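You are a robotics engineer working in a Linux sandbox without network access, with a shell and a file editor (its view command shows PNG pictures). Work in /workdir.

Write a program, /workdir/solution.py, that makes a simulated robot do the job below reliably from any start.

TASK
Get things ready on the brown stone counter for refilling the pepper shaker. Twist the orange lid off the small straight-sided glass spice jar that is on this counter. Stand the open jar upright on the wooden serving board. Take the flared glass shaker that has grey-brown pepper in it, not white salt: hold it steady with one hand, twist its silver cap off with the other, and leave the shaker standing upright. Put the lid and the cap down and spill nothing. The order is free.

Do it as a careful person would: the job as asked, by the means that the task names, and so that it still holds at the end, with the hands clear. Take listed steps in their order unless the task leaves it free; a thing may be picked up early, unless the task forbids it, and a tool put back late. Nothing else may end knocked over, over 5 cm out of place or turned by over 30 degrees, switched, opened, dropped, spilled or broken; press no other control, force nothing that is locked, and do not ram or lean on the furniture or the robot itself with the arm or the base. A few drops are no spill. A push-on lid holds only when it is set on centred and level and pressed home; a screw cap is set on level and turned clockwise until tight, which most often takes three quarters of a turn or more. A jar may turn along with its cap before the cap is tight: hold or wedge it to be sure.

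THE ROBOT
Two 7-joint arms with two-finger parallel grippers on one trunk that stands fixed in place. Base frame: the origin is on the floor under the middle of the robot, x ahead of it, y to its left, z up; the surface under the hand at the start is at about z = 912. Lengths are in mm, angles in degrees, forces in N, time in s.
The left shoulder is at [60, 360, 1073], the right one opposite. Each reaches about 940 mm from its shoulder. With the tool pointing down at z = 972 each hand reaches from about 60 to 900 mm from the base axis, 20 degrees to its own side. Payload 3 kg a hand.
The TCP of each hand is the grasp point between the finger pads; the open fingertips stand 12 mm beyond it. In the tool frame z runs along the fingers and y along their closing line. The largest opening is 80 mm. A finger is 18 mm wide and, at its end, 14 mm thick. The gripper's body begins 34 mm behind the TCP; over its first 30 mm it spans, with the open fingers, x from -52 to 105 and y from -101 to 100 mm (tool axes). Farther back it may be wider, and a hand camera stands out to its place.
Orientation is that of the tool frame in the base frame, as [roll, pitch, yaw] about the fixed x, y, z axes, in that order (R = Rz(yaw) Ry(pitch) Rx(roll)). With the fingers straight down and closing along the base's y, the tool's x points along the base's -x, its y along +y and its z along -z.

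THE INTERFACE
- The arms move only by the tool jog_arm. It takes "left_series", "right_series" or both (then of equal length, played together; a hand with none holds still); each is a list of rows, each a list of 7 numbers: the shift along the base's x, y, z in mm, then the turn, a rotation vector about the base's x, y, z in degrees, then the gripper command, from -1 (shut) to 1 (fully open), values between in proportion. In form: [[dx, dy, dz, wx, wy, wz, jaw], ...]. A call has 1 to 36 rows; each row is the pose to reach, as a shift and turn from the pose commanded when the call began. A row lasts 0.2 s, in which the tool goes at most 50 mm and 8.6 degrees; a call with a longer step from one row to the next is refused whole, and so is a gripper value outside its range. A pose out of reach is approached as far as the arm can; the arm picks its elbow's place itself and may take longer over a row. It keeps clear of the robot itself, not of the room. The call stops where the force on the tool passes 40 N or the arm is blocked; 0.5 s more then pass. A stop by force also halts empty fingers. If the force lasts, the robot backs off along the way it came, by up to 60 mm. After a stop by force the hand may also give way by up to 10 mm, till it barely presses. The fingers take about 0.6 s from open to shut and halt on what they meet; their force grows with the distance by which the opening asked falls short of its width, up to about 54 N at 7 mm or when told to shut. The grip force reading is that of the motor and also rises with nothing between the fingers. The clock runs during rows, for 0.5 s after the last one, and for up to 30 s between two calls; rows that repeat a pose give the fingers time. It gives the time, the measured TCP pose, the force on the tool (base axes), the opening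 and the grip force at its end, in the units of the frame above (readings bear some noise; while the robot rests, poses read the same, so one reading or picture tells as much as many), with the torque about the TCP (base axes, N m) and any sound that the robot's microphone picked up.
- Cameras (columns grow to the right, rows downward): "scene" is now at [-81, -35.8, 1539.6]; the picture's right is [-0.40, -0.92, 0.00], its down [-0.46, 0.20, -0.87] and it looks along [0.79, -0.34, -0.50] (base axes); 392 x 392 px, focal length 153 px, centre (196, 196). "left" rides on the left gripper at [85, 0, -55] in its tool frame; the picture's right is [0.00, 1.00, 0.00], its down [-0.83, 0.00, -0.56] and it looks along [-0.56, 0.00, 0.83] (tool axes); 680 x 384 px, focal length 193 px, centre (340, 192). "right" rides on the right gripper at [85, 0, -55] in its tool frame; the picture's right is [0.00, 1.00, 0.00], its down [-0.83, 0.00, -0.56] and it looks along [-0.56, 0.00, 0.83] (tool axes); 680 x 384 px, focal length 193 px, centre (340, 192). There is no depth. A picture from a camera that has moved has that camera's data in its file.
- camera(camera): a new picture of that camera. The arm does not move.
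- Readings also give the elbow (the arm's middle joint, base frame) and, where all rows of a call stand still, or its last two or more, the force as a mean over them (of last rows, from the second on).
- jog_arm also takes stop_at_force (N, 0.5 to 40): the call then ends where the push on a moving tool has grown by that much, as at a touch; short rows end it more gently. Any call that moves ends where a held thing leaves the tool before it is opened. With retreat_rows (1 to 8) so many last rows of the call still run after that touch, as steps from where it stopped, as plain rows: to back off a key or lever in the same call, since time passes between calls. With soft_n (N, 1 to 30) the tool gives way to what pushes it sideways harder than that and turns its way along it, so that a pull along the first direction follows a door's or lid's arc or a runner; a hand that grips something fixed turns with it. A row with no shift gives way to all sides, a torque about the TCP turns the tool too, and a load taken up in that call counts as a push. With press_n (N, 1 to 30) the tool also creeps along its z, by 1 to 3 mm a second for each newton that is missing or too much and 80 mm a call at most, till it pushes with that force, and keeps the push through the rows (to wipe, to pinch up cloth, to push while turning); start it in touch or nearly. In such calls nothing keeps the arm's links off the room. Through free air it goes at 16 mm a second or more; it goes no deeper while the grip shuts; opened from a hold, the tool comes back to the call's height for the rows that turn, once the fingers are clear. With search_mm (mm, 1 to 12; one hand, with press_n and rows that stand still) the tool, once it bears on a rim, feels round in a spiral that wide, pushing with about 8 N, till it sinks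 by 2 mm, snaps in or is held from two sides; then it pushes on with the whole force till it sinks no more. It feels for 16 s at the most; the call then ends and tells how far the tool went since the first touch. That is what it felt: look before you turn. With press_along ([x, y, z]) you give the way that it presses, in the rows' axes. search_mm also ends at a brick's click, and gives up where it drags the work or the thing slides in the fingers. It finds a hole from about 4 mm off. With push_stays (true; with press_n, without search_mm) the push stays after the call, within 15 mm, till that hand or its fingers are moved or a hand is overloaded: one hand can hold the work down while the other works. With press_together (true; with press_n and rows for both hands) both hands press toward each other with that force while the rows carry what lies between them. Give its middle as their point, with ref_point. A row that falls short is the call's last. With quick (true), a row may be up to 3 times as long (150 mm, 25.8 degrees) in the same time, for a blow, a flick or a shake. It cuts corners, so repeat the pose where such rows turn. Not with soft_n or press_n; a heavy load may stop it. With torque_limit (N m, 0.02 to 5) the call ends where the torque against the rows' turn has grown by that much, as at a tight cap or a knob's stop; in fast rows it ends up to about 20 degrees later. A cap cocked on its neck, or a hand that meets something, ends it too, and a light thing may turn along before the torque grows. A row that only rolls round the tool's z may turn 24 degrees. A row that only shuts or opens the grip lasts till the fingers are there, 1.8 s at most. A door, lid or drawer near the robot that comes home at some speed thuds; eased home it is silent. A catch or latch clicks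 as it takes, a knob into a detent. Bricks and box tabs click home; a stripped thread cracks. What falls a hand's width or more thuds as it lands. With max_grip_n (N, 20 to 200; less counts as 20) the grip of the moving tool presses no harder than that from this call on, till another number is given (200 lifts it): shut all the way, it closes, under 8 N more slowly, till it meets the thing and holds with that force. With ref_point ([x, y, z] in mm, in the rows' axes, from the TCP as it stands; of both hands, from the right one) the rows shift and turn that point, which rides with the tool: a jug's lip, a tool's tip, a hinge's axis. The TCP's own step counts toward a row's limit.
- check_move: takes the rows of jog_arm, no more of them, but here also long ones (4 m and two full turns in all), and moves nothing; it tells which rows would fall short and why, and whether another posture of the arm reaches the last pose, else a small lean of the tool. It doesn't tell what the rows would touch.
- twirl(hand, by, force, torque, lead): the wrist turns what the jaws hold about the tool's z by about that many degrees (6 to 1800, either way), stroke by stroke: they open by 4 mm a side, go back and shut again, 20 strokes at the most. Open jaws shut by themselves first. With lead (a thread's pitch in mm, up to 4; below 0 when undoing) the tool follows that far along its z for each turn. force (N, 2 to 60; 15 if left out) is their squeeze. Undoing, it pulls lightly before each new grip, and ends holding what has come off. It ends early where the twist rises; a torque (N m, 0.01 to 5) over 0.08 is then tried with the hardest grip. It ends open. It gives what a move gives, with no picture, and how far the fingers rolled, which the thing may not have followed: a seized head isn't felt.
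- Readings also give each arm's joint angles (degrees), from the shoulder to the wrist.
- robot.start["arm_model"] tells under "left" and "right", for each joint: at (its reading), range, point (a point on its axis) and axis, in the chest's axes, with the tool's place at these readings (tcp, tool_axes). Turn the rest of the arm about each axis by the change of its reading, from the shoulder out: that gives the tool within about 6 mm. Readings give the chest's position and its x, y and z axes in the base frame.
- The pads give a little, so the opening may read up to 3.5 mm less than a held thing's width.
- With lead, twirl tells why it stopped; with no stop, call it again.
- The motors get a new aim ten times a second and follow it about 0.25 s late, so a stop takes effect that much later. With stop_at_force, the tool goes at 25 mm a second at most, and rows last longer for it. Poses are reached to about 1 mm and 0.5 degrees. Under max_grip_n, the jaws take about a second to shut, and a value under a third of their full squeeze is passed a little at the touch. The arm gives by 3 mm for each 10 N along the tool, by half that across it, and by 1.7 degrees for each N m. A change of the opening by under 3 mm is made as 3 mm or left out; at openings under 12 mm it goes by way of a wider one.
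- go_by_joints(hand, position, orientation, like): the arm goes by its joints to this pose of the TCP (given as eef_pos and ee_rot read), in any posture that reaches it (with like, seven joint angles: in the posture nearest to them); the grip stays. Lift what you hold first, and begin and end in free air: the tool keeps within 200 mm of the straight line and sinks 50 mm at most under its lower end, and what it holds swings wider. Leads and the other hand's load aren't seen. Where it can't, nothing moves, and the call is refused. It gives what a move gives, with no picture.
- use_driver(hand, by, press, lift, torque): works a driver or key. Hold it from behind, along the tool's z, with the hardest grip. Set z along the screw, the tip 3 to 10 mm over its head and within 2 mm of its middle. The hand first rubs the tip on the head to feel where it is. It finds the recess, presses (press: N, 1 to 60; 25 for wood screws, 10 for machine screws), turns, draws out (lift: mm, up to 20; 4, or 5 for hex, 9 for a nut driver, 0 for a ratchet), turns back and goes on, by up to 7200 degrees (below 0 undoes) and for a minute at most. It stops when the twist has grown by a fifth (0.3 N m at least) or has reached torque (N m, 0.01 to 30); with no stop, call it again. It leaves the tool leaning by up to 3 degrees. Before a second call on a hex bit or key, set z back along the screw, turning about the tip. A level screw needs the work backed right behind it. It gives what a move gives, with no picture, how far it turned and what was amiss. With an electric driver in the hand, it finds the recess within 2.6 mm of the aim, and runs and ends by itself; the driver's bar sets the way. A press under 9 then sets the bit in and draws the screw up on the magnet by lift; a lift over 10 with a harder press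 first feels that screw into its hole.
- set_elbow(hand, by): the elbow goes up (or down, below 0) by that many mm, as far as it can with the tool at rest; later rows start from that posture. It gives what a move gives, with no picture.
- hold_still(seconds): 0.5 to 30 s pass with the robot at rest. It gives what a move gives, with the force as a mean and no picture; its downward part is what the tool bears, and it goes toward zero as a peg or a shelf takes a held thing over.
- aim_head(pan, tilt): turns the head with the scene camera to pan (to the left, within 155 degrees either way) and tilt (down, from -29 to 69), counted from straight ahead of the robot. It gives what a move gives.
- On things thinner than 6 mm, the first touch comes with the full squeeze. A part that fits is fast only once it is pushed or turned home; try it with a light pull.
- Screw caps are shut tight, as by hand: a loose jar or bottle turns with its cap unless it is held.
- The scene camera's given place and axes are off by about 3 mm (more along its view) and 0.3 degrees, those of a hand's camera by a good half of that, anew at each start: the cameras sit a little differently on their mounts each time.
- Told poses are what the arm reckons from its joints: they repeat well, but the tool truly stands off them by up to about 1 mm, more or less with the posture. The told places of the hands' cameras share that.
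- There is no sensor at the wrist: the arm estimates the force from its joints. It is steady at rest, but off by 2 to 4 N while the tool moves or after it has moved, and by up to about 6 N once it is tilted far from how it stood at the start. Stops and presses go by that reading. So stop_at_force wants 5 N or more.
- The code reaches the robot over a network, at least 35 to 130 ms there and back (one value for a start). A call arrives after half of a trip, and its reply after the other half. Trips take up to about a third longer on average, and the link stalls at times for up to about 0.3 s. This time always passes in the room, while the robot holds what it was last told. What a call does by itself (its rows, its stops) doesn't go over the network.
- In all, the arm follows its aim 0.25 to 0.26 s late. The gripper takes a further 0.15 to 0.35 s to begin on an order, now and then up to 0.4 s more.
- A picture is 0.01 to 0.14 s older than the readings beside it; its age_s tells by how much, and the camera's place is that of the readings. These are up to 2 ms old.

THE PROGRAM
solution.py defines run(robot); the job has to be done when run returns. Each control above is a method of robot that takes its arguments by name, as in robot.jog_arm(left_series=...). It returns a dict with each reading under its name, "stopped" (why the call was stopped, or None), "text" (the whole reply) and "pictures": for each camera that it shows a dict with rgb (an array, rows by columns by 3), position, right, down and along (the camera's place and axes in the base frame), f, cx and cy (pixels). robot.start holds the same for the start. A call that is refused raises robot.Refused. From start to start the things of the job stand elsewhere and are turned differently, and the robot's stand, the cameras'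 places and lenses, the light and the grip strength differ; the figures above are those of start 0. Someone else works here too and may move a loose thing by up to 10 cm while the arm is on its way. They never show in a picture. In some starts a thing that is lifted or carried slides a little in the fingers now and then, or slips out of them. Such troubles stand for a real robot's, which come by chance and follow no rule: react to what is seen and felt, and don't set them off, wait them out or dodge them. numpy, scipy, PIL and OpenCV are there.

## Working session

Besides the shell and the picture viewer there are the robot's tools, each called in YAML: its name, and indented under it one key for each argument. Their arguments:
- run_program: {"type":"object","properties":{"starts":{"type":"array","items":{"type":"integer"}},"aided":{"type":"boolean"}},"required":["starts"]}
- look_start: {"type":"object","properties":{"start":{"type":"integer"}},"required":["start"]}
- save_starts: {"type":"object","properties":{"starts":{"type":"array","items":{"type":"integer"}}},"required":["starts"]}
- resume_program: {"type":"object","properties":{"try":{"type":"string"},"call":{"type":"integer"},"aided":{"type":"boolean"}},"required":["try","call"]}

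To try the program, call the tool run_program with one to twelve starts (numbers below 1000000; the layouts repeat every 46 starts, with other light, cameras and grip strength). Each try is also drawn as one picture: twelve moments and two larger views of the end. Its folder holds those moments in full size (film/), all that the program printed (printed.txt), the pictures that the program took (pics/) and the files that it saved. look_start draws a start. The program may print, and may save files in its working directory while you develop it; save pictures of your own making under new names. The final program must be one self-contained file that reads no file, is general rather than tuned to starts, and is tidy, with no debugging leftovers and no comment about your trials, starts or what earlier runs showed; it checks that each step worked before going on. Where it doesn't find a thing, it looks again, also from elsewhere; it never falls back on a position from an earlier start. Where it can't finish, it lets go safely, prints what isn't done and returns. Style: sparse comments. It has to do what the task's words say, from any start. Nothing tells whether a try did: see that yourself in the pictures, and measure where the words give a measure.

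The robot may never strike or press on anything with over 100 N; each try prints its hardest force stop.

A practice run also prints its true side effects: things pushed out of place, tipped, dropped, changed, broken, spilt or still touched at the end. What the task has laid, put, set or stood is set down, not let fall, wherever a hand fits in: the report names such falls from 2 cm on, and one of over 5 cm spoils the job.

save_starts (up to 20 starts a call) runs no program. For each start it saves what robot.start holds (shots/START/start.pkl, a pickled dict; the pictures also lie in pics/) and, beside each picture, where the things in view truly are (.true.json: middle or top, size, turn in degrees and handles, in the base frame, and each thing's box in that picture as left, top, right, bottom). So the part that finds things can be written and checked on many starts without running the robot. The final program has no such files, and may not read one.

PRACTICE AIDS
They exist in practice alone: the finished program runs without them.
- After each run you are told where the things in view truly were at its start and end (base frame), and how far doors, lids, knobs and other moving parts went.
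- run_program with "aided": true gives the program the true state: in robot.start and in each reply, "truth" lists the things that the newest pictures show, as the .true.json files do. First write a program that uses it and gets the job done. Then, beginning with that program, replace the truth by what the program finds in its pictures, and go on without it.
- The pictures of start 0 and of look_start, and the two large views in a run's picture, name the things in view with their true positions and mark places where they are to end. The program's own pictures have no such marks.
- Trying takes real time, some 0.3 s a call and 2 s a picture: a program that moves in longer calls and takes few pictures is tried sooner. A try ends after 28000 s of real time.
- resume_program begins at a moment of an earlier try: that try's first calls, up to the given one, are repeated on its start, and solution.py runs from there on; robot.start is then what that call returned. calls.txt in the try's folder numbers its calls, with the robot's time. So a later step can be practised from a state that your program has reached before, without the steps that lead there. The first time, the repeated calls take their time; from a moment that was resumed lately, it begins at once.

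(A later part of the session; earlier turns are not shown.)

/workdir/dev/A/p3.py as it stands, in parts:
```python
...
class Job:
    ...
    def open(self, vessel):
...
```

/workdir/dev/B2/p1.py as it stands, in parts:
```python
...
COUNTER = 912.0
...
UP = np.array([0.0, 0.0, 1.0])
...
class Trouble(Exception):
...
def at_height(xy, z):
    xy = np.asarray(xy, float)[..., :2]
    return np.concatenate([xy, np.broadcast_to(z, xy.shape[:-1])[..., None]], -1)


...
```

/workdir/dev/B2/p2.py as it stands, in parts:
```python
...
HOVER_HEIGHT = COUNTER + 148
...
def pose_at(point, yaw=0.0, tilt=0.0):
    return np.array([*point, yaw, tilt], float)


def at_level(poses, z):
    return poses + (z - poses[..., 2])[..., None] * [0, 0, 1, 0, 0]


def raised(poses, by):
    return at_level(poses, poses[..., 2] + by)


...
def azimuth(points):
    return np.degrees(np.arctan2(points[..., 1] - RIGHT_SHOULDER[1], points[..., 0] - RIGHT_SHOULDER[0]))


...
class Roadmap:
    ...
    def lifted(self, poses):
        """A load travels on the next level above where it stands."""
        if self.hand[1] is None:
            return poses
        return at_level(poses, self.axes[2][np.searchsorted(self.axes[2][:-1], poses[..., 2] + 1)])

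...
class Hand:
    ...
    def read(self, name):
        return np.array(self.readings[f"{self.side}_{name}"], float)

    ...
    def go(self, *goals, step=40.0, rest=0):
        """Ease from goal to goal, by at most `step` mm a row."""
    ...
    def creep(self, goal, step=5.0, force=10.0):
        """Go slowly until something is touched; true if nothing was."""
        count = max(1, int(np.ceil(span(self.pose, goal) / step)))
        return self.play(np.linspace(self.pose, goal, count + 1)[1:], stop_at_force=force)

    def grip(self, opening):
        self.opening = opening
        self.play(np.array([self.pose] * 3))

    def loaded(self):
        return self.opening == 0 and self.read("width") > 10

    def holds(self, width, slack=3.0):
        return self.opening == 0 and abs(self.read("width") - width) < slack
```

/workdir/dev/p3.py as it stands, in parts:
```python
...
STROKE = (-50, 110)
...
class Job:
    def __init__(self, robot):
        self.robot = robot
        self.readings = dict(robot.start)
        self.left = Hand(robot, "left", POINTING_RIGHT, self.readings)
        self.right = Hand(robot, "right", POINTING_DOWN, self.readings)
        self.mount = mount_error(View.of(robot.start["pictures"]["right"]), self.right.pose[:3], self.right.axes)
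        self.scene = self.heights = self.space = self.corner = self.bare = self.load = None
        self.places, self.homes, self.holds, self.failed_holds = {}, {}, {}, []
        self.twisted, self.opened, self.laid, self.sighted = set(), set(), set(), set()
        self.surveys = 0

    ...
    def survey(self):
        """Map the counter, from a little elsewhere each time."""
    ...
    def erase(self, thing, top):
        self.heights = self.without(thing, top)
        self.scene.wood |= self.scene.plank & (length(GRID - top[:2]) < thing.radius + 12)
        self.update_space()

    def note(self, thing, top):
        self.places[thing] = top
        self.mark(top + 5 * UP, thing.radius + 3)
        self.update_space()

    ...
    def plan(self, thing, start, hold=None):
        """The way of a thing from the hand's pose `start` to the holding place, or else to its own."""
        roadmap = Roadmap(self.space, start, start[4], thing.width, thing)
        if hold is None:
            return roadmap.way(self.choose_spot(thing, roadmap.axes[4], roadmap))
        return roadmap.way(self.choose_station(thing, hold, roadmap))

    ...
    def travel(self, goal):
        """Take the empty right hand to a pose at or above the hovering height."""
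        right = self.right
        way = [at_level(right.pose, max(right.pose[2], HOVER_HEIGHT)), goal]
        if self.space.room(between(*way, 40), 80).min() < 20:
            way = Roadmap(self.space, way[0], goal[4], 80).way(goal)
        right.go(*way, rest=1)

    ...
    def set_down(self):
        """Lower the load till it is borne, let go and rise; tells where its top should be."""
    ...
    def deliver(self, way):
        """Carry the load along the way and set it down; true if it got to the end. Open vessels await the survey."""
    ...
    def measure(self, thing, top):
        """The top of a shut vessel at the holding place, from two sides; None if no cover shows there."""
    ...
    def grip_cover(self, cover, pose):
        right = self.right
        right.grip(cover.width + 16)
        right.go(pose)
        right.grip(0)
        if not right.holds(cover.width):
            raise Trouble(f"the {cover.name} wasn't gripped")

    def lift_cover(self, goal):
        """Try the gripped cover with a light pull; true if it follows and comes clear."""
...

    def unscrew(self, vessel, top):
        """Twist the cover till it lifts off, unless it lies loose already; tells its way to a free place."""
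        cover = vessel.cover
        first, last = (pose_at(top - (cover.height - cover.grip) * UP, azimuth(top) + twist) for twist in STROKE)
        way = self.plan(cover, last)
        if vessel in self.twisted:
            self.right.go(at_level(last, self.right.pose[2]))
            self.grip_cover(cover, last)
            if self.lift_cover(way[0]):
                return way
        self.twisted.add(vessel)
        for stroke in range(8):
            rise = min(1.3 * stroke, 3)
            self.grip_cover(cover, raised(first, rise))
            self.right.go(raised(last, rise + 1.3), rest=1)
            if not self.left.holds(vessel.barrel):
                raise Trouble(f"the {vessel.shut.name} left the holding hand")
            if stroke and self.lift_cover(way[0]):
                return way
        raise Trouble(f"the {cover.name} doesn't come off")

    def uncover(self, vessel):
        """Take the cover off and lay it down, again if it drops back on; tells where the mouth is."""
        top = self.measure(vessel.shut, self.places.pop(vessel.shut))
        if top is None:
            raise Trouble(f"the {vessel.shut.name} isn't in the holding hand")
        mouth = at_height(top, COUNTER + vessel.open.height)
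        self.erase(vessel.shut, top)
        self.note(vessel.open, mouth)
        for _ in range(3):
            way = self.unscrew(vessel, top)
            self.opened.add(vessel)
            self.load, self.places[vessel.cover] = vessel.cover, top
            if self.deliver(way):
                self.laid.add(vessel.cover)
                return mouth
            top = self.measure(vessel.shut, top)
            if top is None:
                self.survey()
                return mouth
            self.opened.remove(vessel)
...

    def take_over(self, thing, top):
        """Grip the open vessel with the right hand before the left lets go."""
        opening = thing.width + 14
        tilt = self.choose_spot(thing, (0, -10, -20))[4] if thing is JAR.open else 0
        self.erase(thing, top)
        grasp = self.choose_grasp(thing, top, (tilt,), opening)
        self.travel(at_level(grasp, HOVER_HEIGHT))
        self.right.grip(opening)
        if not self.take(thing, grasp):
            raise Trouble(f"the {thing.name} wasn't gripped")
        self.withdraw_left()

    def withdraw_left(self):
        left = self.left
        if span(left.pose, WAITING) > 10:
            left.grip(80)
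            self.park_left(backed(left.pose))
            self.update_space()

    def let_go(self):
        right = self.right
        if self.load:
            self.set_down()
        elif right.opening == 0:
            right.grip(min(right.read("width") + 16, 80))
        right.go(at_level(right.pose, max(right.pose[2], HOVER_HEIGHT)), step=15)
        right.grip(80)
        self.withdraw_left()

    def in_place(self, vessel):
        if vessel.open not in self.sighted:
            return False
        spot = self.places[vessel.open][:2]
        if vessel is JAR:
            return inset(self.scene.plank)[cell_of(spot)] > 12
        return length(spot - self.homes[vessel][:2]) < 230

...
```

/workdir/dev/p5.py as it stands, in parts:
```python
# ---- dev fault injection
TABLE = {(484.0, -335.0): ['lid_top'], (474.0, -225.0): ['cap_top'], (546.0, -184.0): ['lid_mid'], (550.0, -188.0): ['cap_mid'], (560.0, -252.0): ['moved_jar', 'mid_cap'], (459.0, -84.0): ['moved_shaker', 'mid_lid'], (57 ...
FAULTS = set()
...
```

```bash
cd /workdir/dev; python - <<'E'
s=open('p3.py').read()
a=s.index("    def unscrew(self, vessel, top):"); b=s.index("    def take_over(self, thing, top):")
s=s[:a]+'''    def unscrew(self, vessel, top):
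        """Twist the cover till it lifts off; tells its way to a free place. One that has been off is only lifted."""
        cover = vessel.cover
        first, last = (pose_at(top - (cover.height - cover.grip) * UP, azimuth(top) + twist) for twist in STROKE)
        if cover in self.places:
            for pose in raised(np.linspace(first, last, 5), 3):
                way = self.plan(cover, pose)
                self.grip_cover(cover, pose)
                if self.lift_cover(way[0]):
                    return way
        else:
            way = self.plan(cover, last)
            for stroke in range(8):
                rise = min(1.3 * stroke, 3)
                self.grip_cover(cover, raised(first, rise))
                self.right.go(raised(last, rise + 1.3), rest=1)
                if not self.left.holds(vessel.barrel):
                    raise Trouble(f"the {vessel.shut.name} left the holding hand")
                self.strokes[vessel] += 1
                if self.strokes[vessel] > 1 and self.lift_cover(way[0]):
                    return way
        raise Trouble(f"the {cover.name} doesn't come off")

    def uncover(self, vessel):
        """Take the cover off and lay it down, again if it drops back on; tells where the mouth is."""
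        top = self.measure(vessel.shut, self.places.pop(vessel.shut))
        if top is None:
            raise Trouble(f"the {vessel.shut.name} isn't in the holding hand")
        mouth = at_height(top, COUNTER + vessel.open.height)
        self.erase(vessel.shut, top)
        self.note(vessel.open, mouth)
        for _ in range(3):
            way = self.unscrew(vessel, top)
            self.opened.add(vessel)
            self.load, self.places[vessel.cover] = vessel.cover, top
            if self.deliver(way):
                self.laid.add(vessel.cover)
                return mouth
            if self.measure(vessel.shut, top) is None:
                self.survey()
                return mouth
            self.opened.remove(vessel)
        raise Trouble(f"the {vessel.cover.name} stays on")

'''+s[b:]
s=s.replace("self.twisted, self.opened, self.laid, self.sighted = set(), set(), set(), set()\n        self.surveys = 0","self.opened, self.laid, self.sighted = set(), set(), set()\n        self.strokes, self.surveys = Counter(), 0")
a=s.index("    def let_go(self):"); b=s.index("    def in_place(self, vessel):")
s=s[:a]+'''    def withdraw_right(self):
        right = self.right
        if self.load:
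            self.set_down()
        elif right.opening == 0:
            right.grip(min(right.read("width") + 16, 80))
        right.go(at_level(right.pose, max(right.pose[2], HOVER_HEIGHT)), step=15)
        right.grip(80)

    def let_go(self):
        """Free both hands. The right one keeps a held vessel standing till the left one has gone."""
        left, right = self.left, self.right
        self.withdraw_right()
        try:
            if left.loaded():
                self.travel(at_level(left.pose, HOVER_HEIGHT))
                right.grip(58)
                if right.creep(at_level(right.pose, COUNTER + 100)):
                    right.grip(0)
        finally:
            self.withdraw_left()
            self.withdraw_right()

'''+s[b:]
open('p3.py','w').write(s)
s=open('p5.py').read()
s=s.replace("(466.0, -154.0): ['unseen']","(466.0, -154.0): ['lid_top', 'mid_cap', 'cap_top']")
open('p5.py','w').write(s)
E
grep -n "strokes" p3.py; cat p1.py p2.py p3.py p4.py p5.py > ../solution.py; cd ..; python -c "import solution"; rm -f log.txt; awk 'length>120' dev/p1.py dev/p2.py dev/p3.py
```

```text
27:        self.strokes, self.surveys = Counter(), 0
402:                self.strokes[vessel] += 1
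403:                if self.strokes[vessel] > 1 and self.lift_cover(way[0]):
```

run_program:
  starts: [66,59,65,94]
  aided: true

```text
start 66: the program ran to its end; ended at 596 s after 438 calls; force stops 0; side effects: none; picture: runs/029_start66/film.png
truly, at the start (base frame, mm): spice jar middle [572.0, -117.0, 962.0], turned -73.0 degrees; wooden serving board middle [741.0, -192.0, 922.0], turned -89.0 degrees; pepper shaker middle [550.0, -423.0, 961.0], turned -123.0 degrees; stone counter spray trigger middle [531.0, -578.0, 1123.0], turned to -0.0 degrees (shut 0.0, open 24.0); pepper shaker cap middle [550.0, -423.0, 1007.0], turned -123.0 degrees; lid middle [572.0, -117.0, 1006.0], turned -73.0 degrees; stone counter spray bottle middle [490.0, -583.0, 1034.0], turned -172.0 degrees; kettle whistle cap middle [750.0, 77.0, 1045.0], turned to -0.0 degrees (shut 0.0, open 70.0); salt shaker cap middle [719.0, -274.0, 1027.0], turned -90.0 degrees; kettle lid middle [750.0, 200.0, 1062.0], turned -90.0 degrees; salt shaker middle [719.0, -274.0, 981.0], turned -90.0 degrees; stovetop kettle middle [750.0, 182.0, 1050.0], turned -90.0 degrees; blue sponge middle [329.0, -697.0, 991.0]; tealight middle [709.0, -148.0, 943.0], turned -20.0 degrees; glass tealight holder middle [709.0, -148.0, 945.0], turned -90.0 degrees; black serving spoon middle [855.0, -218.0, 1098.0], turned -169.0 degrees
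truly, at the end (base frame, mm): spice jar middle [690.0, -79.0, 982.0], turned -74.0 degrees; wooden serving board middle [741.0, -192.0, 922.0], turned -89.0 degrees; pepper shaker middle [538.0, -419.0, 961.0], turned -123.0 degrees; stone counter spray trigger middle [531.0, -578.0, 1123.0], turned to -0.0 degrees (shut 0.0, open 24.0); stone counter spray bottle middle [490.0, -583.0, 1034.0], turned -172.0 degrees; pepper shaker cap middle [619.0, -445.0, 919.0], turned -170.0 degrees; lid middle [429.0, -465.0, 921.0], turned -117.0 degrees; salt shaker cap middle [719.0, -274.0, 1027.0], turned -90.0 degrees; salt shaker middle [719.0, -274.0, 981.0], turned -90.0 degrees; blue sponge middle [329.0, -697.0, 991.0]; black serving spoon middle [855.0, -218.0, 1098.0], turned -169.0 degrees; blue sponge middle [309.0, -708.0, 961.0]; blue sponge middle [325.0, -694.0, 931.0]; clear plastic tub middle [305.0, -700.0, 962.0], turned -88.0 degrees; black nylon turner middle [888.0, -252.0, 1079.0], turned -155.0 degrees; pepper mill top middle [926.0, -610.0, 1040.0], turned to 0.0 degrees (shut 0.0, open 360.0)
truly, parts that move: stone counter spray trigger turns from 0 (shut) to 24 (open) degrees: -0 at the start, -0 to -0 on the way, -0 at the end; kettle whistle cap turns from 0 (shut) to 70 (open) degrees: -0 at the start, -0 to -0 on the way, -0 at the end; pepper mill top turns from 0 (shut) to 360 (open) degrees: 0 at the start, 0 to 0 on the way, 0 at the end; cookbook back half turns from 172 (shut) to 0 (open) degrees: -0 at the start, -0 to -0 on the way, -0 at the end; top counter drawer slides from 0 (shut) to 420 (open) mm: 0 at the start, 0 to 0 on the way, 0 at the end
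faults {'cap_top', 'board', 'lid_top'}
Setback: injected
Done: both are open, and the jar stands on the board.

start 59: the program ran to its end; ended at 627 s after 513 calls; force stops 0; side effects: none; picture: runs/029_start59/film.png
truly, at the start (base frame, mm): spice jar middle [560.0, -252.0, 962.0], turned 29.0 degrees; wooden serving board middle [691.0, -171.0, 922.0], turned -88.0 degrees; pepper shaker middle [422.0, -146.0, 961.0], turned -134.0 degrees; stone counter spray trigger middle [481.0, -578.0, 1123.0], turned to -0.0 degrees (shut 0.0, open 24.0); stone counter spray bottle middle [440.0, -583.0, 1034.0], turned -172.0 degrees; kettle whistle cap middle [700.0, 77.0, 1045.0], turned to -0.0 degrees (shut 0.0, open 70.0); lid middle [560.0, -252.0, 1006.0], turned 29.0 degrees; pepper shaker cap middle [422.0, -146.0, 1007.0], turned -134.0 degrees; kettle lid middle [700.0, 200.0, 1062.0], turned -90.0 degrees; blue sponge middle [279.0, -697.0, 991.0]; stovetop kettle middle [700.0, 182.0, 1050.0], turned -90.0 degrees; salt shaker cap middle [669.0, -253.0, 1027.0], turned -90.0 degrees; blue sponge middle [259.0, -708.0, 961.0]; clear plastic tub middle [255.0, -700.0, 962.0], turned -88.0 degrees; blue sponge middle [275.0, -694.0, 931.0]; cream silicone spatula middle [812.0, -146.0, 1075.0], turned -147.0 degrees
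truly, at the end (base frame, mm): spice jar middle [641.0, -60.0, 982.0], turned 45.0 degrees; wooden serving board middle [691.0, -171.0, 922.0], turned -89.0 degrees; pepper shaker middle [440.0, -150.0, 961.0], turned -133.0 degrees; stone counter spray trigger middle [481.0, -578.0, 1123.0], turned to -0.0 degrees (shut 0.0, open 24.0); pepper shaker cap middle [446.0, -366.0, 919.0], turned -169.0 degrees; stone counter spray bottle middle [440.0, -583.0, 1034.0], turned -172.0 degrees; lid middle [530.0, -371.0, 921.0], turned -6.0 degrees; salt shaker cap middle [669.0, -253.0, 1027.0], turned -90.0 degrees; salt shaker middle [669.0, -253.0, 981.0], turned -90.0 degrees; black serving spoon middle [805.0, -197.0, 1098.0], turned -169.0 degrees; top counter drawer middle [592.0, -238.0, 747.0], slid to 0.0 (shut 0.0, open 420.0); blue sponge middle [279.0, -697.0, 991.0]; tealight middle [659.0, -127.0, 943.0], turned -20.0 degrees; glass tealight holder middle [659.0, -127.0, 945.0], turned -90.0 degrees; black nylon turner middle [838.0, -231.0, 1079.0], turned -155.0 degrees; pepper mill top middle [876.0, -610.0, 1040.0], turned to 0.0 degrees (shut 0.0, open 360.0)
truly, parts that move: stone counter spray trigger turns from 0 (shut) to 24 (open) degrees: -0 at the start, -0 to -0 on the way, -0 at the end; kettle whistle cap turns from 0 (shut) to 70 (open) degrees: -0 at the start, -0 to -0 on the way, -0 at the end; top counter drawer slides from 0 (shut) to 420 (open) mm: 0 at the start, 0 to 0 on the way, 0 at the end; cookbook back half turns from 172 (shut) to 0 (open) degrees: -0 at the start, -0 to -0 on the way, -0 at the end; pepper mill top turns from 0 (shut) to 360 (open) degrees: 0 at the start, 0 to 0 on the way, 0 at the end; right page weight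 turns from 0 (shut) to 250 (open) degrees: -0 at the start, -0 to -0 on the way, -0 at the end
faults {'mid_cap', 'moved_jar'}
Setback: injected
Done: both are open, and the jar stands on the board.

start 65: the program ran to its end; ended at 692 s after 521 calls; force stops 0; side effects: none; picture: runs/029_start65/film.png
truly, at the start (base frame, mm): spice jar middle [459.0, -84.0, 962.0], turned -115.0 degrees; wooden serving board middle [702.0, -220.0, 922.0], turned -88.0 degrees; pepper shaker middle [416.0, -473.0, 961.0], turned -10.0 degrees; pepper shaker cap middle [416.0, -473.0, 1007.0], turned -10.0 degrees; lid middle [459.0, -84.0, 1006.0], turned -115.0 degrees; stone counter spray trigger middle [531.0, -578.0, 1123.0], turned to -0.0 degrees (shut 0.0, open 24.0); stone counter spray bottle middle [490.0, -583.0, 1034.0], turned -172.0 degrees; kettle whistle cap middle [750.0, 77.0, 1045.0], turned to -0.0 degrees (shut 0.0, open 70.0); salt shaker cap middle [680.0, -302.0, 1027.0], turned -90.0 degrees; kettle lid middle [750.0, 200.0, 1062.0], turned -90.0 degrees; cream silicone spatula middle [823.0, -195.0, 1075.0], turned -147.0 degrees; steel whisk middle [860.0, -167.0, 1069.0], turned -155.0 degrees; blue sponge middle [329.0, -697.0, 991.0]; tealight middle [670.0, -176.0, 943.0], turned -20.0 degrees; glass tealight holder middle [670.0, -176.0, 945.0], turned -90.0 degrees; black serving spoon middle [816.0, -246.0, 1098.0], turned -169.0 degrees
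truly, at the end (base frame, mm): spice jar middle [656.0, -110.0, 982.0], turned -82.0 degrees; wooden serving board middle [702.0, -220.0, 922.0], turned -88.0 degrees; pepper shaker middle [437.0, -467.0, 961.0], turned -32.0 degrees; stone counter spray trigger middle [531.0, -578.0, 1123.0], turned to -0.0 degrees (shut 0.0, open 24.0); stone counter spray bottle middle [490.0, -583.0, 1034.0], turned -172.0 degrees; salt shaker cap middle [680.0, -302.0, 1027.0], turned -90.0 degrees; lid middle [560.0, -400.0, 921.0], turned 177.0 degrees; pepper shaker cap middle [636.0, -446.0, 919.0], turned 120.0 degrees; salt shaker middle [680.0, -302.0, 981.0], turned -90.0 degrees; black serving spoon middle [816.0, -246.0, 1098.0], turned -169.0 degrees; black nylon turner middle [849.0, -280.0, 1079.0], turned -155.0 degrees; grey turner middle [882.0, -287.0, 1086.0], turned -155.0 degrees; cream silicone spatula middle [823.0, -195.0, 1075.0], turned -147.0 degrees; wooden turner middle [905.0, -282.0, 1081.0], turned -155.0 degrees; blue sponge middle [329.0, -697.0, 991.0]; tealight middle [670.0, -176.0, 943.0], turned -20.0 degrees
truly, parts that move: stone counter spray trigger turns from 0 (shut) to 24 (open) degrees: -0 at the start, -0 to -0 on the way, -0 at the end; kettle whistle cap turns from 0 (shut) to 70 (open) degrees: -0 at the start, -0 to -0 on the way, -0 at the end; top counter drawer slides from 0 (shut) to 420 (open) mm: 0 at the start, 0 to 0 on the way, 0 at the end; pepper mill top turns from 0 (shut) to 360 (open) degrees: 0 at the start, 0 to 0 on the way, 0 at the end; cookbook back half turns from 172 (shut) to 0 (open) degrees: -0 at the start, -0 to -0 on the way, -0 at the end
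faults {'mid_lid', 'moved_shaker'}
Setback: injected
Done: both are open, and the jar stands on the board.

start 94: the program ran to its end; ended at 621 s after 465 calls; force stops 0; side effects: none; picture: runs/029_start94/film.png
truly, at the start (base frame, mm): spice jar middle [466.0, -154.0, 962.0], turned -143.0 degrees; wooden serving board middle [691.0, -194.0, 922.0], turned -88.0 degrees; pepper shaker middle [458.0, -448.0, 961.0], turned 104.0 degrees; stone counter spray trigger middle [481.0, -578.0, 1123.0], turned to -0.0 degrees (shut 0.0, open 24.0); pepper shaker cap middle [458.0, -448.0, 1007.0], turned 104.0 degrees; stone counter spray bottle middle [440.0, -583.0, 1034.0], turned -172.0 degrees; lid middle [466.0, -154.0, 1006.0], turned -143.0 degrees; kettle whistle cap middle [700.0, 77.0, 1045.0], turned to -0.0 degrees (shut 0.0, open 70.0); blue sponge middle [279.0, -697.0, 991.0]; kettle lid middle [700.0, 200.0, 1062.0], turned -90.0 degrees; cream silicone spatula middle [812.0, -169.0, 1075.0], turned -147.0 degrees; steel whisk middle [849.0, -141.0, 1069.0], turned -155.0 degrees; tealight middle [659.0, -150.0, 943.0], turned -20.0 degrees; stovetop kettle middle [700.0, 182.0, 1050.0], turned -90.0 degrees; black serving spoon middle [805.0, -220.0, 1098.0], turned -169.0 degrees; glass tealight holder middle [659.0, -150.0, 945.0], turned -90.0 degrees
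truly, at the end (base frame, mm): spice jar middle [645.0, -87.0, 982.0], turned -135.0 degrees; wooden serving board middle [691.0, -194.0, 922.0], turned -89.0 degrees; pepper shaker middle [451.0, -415.0, 961.0], turned 109.0 degrees; stone counter spray trigger middle [481.0, -578.0, 1123.0], turned to -0.0 degrees (shut 0.0, open 24.0); stone counter spray bottle middle [440.0, -583.0, 1034.0], turned -172.0 degrees; pepper shaker cap middle [526.0, -474.0, 919.0], turned 116.0 degrees; lid middle [566.0, -395.0, 921.0], turned -169.0 degrees; salt shaker cap middle [669.0, -276.0, 1027.0], turned -90.0 degrees; salt shaker middle [669.0, -276.0, 981.0], turned -90.0 degrees; black serving spoon middle [805.0, -220.0, 1098.0], turned -169.0 degrees; blue sponge middle [279.0, -697.0, 991.0]; top counter drawer middle [592.0, -238.0, 747.0], slid to 0.0 (shut 0.0, open 420.0); tealight middle [659.0, -150.0, 943.0], turned -20.0 degrees; glass tealight holder middle [659.0, -150.0, 945.0], turned -90.0 degrees; black nylon turner middle [838.0, -254.0, 1079.0], turned -155.0 degrees; blue sponge middle [259.0, -708.0, 961.0]
truly, parts that move: stone counter spray trigger turns from 0 (shut) to 24 (open) degrees: -0 at the start, -0 to -0 on the way, -0 at the end; kettle whistle cap turns from 0 (shut) to 70 (open) degrees: -0 at the start, -0 to -0 on the way, -0 at the end; top counter drawer slides from 0 (shut) to 420 (open) mm: 0 at the start, 0 to 0 on the way, 0 at the end; right page weight turns from 0 (shut) to 250 (open) degrees: -0 at the start, -0 to -0 on the way, -0 at the end; pepper mill top turns from 0 (shut) to 360 (open) degrees: 0 at the start, 0 to 0 on the way, 0 at the end; cookbook back half turns from 172 (shut) to 0 (open) degrees: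 -0 at the start, -0 to -0 on the way, -0 at the end; right front knob turns from 0 (shut) to 300 (open) degrees: 0 at the start, 0 to 0 on the way, 0 at the end
faults {'lid_top', 'cap_top', 'mid_cap'}
Setback: injected
Done: both are open, and the jar stands on the board.
```

```bash
cd /workdir/dev; mkdir -p B3; cp p1.py p2.py p3.py B3/; cat p1.py p2.py p3.py p4.py > ../solution.py; cd ..; python -c "import solution"; rm -f log.txt; sed -n '83,86p' runs/026_start165/calls.txt | cut -c1-260
```

```text
83 84.7 s jog_arm
84 85.8 s jog_arm
85 87.6 s jog_arm
86 88.9 s jog_arm
```

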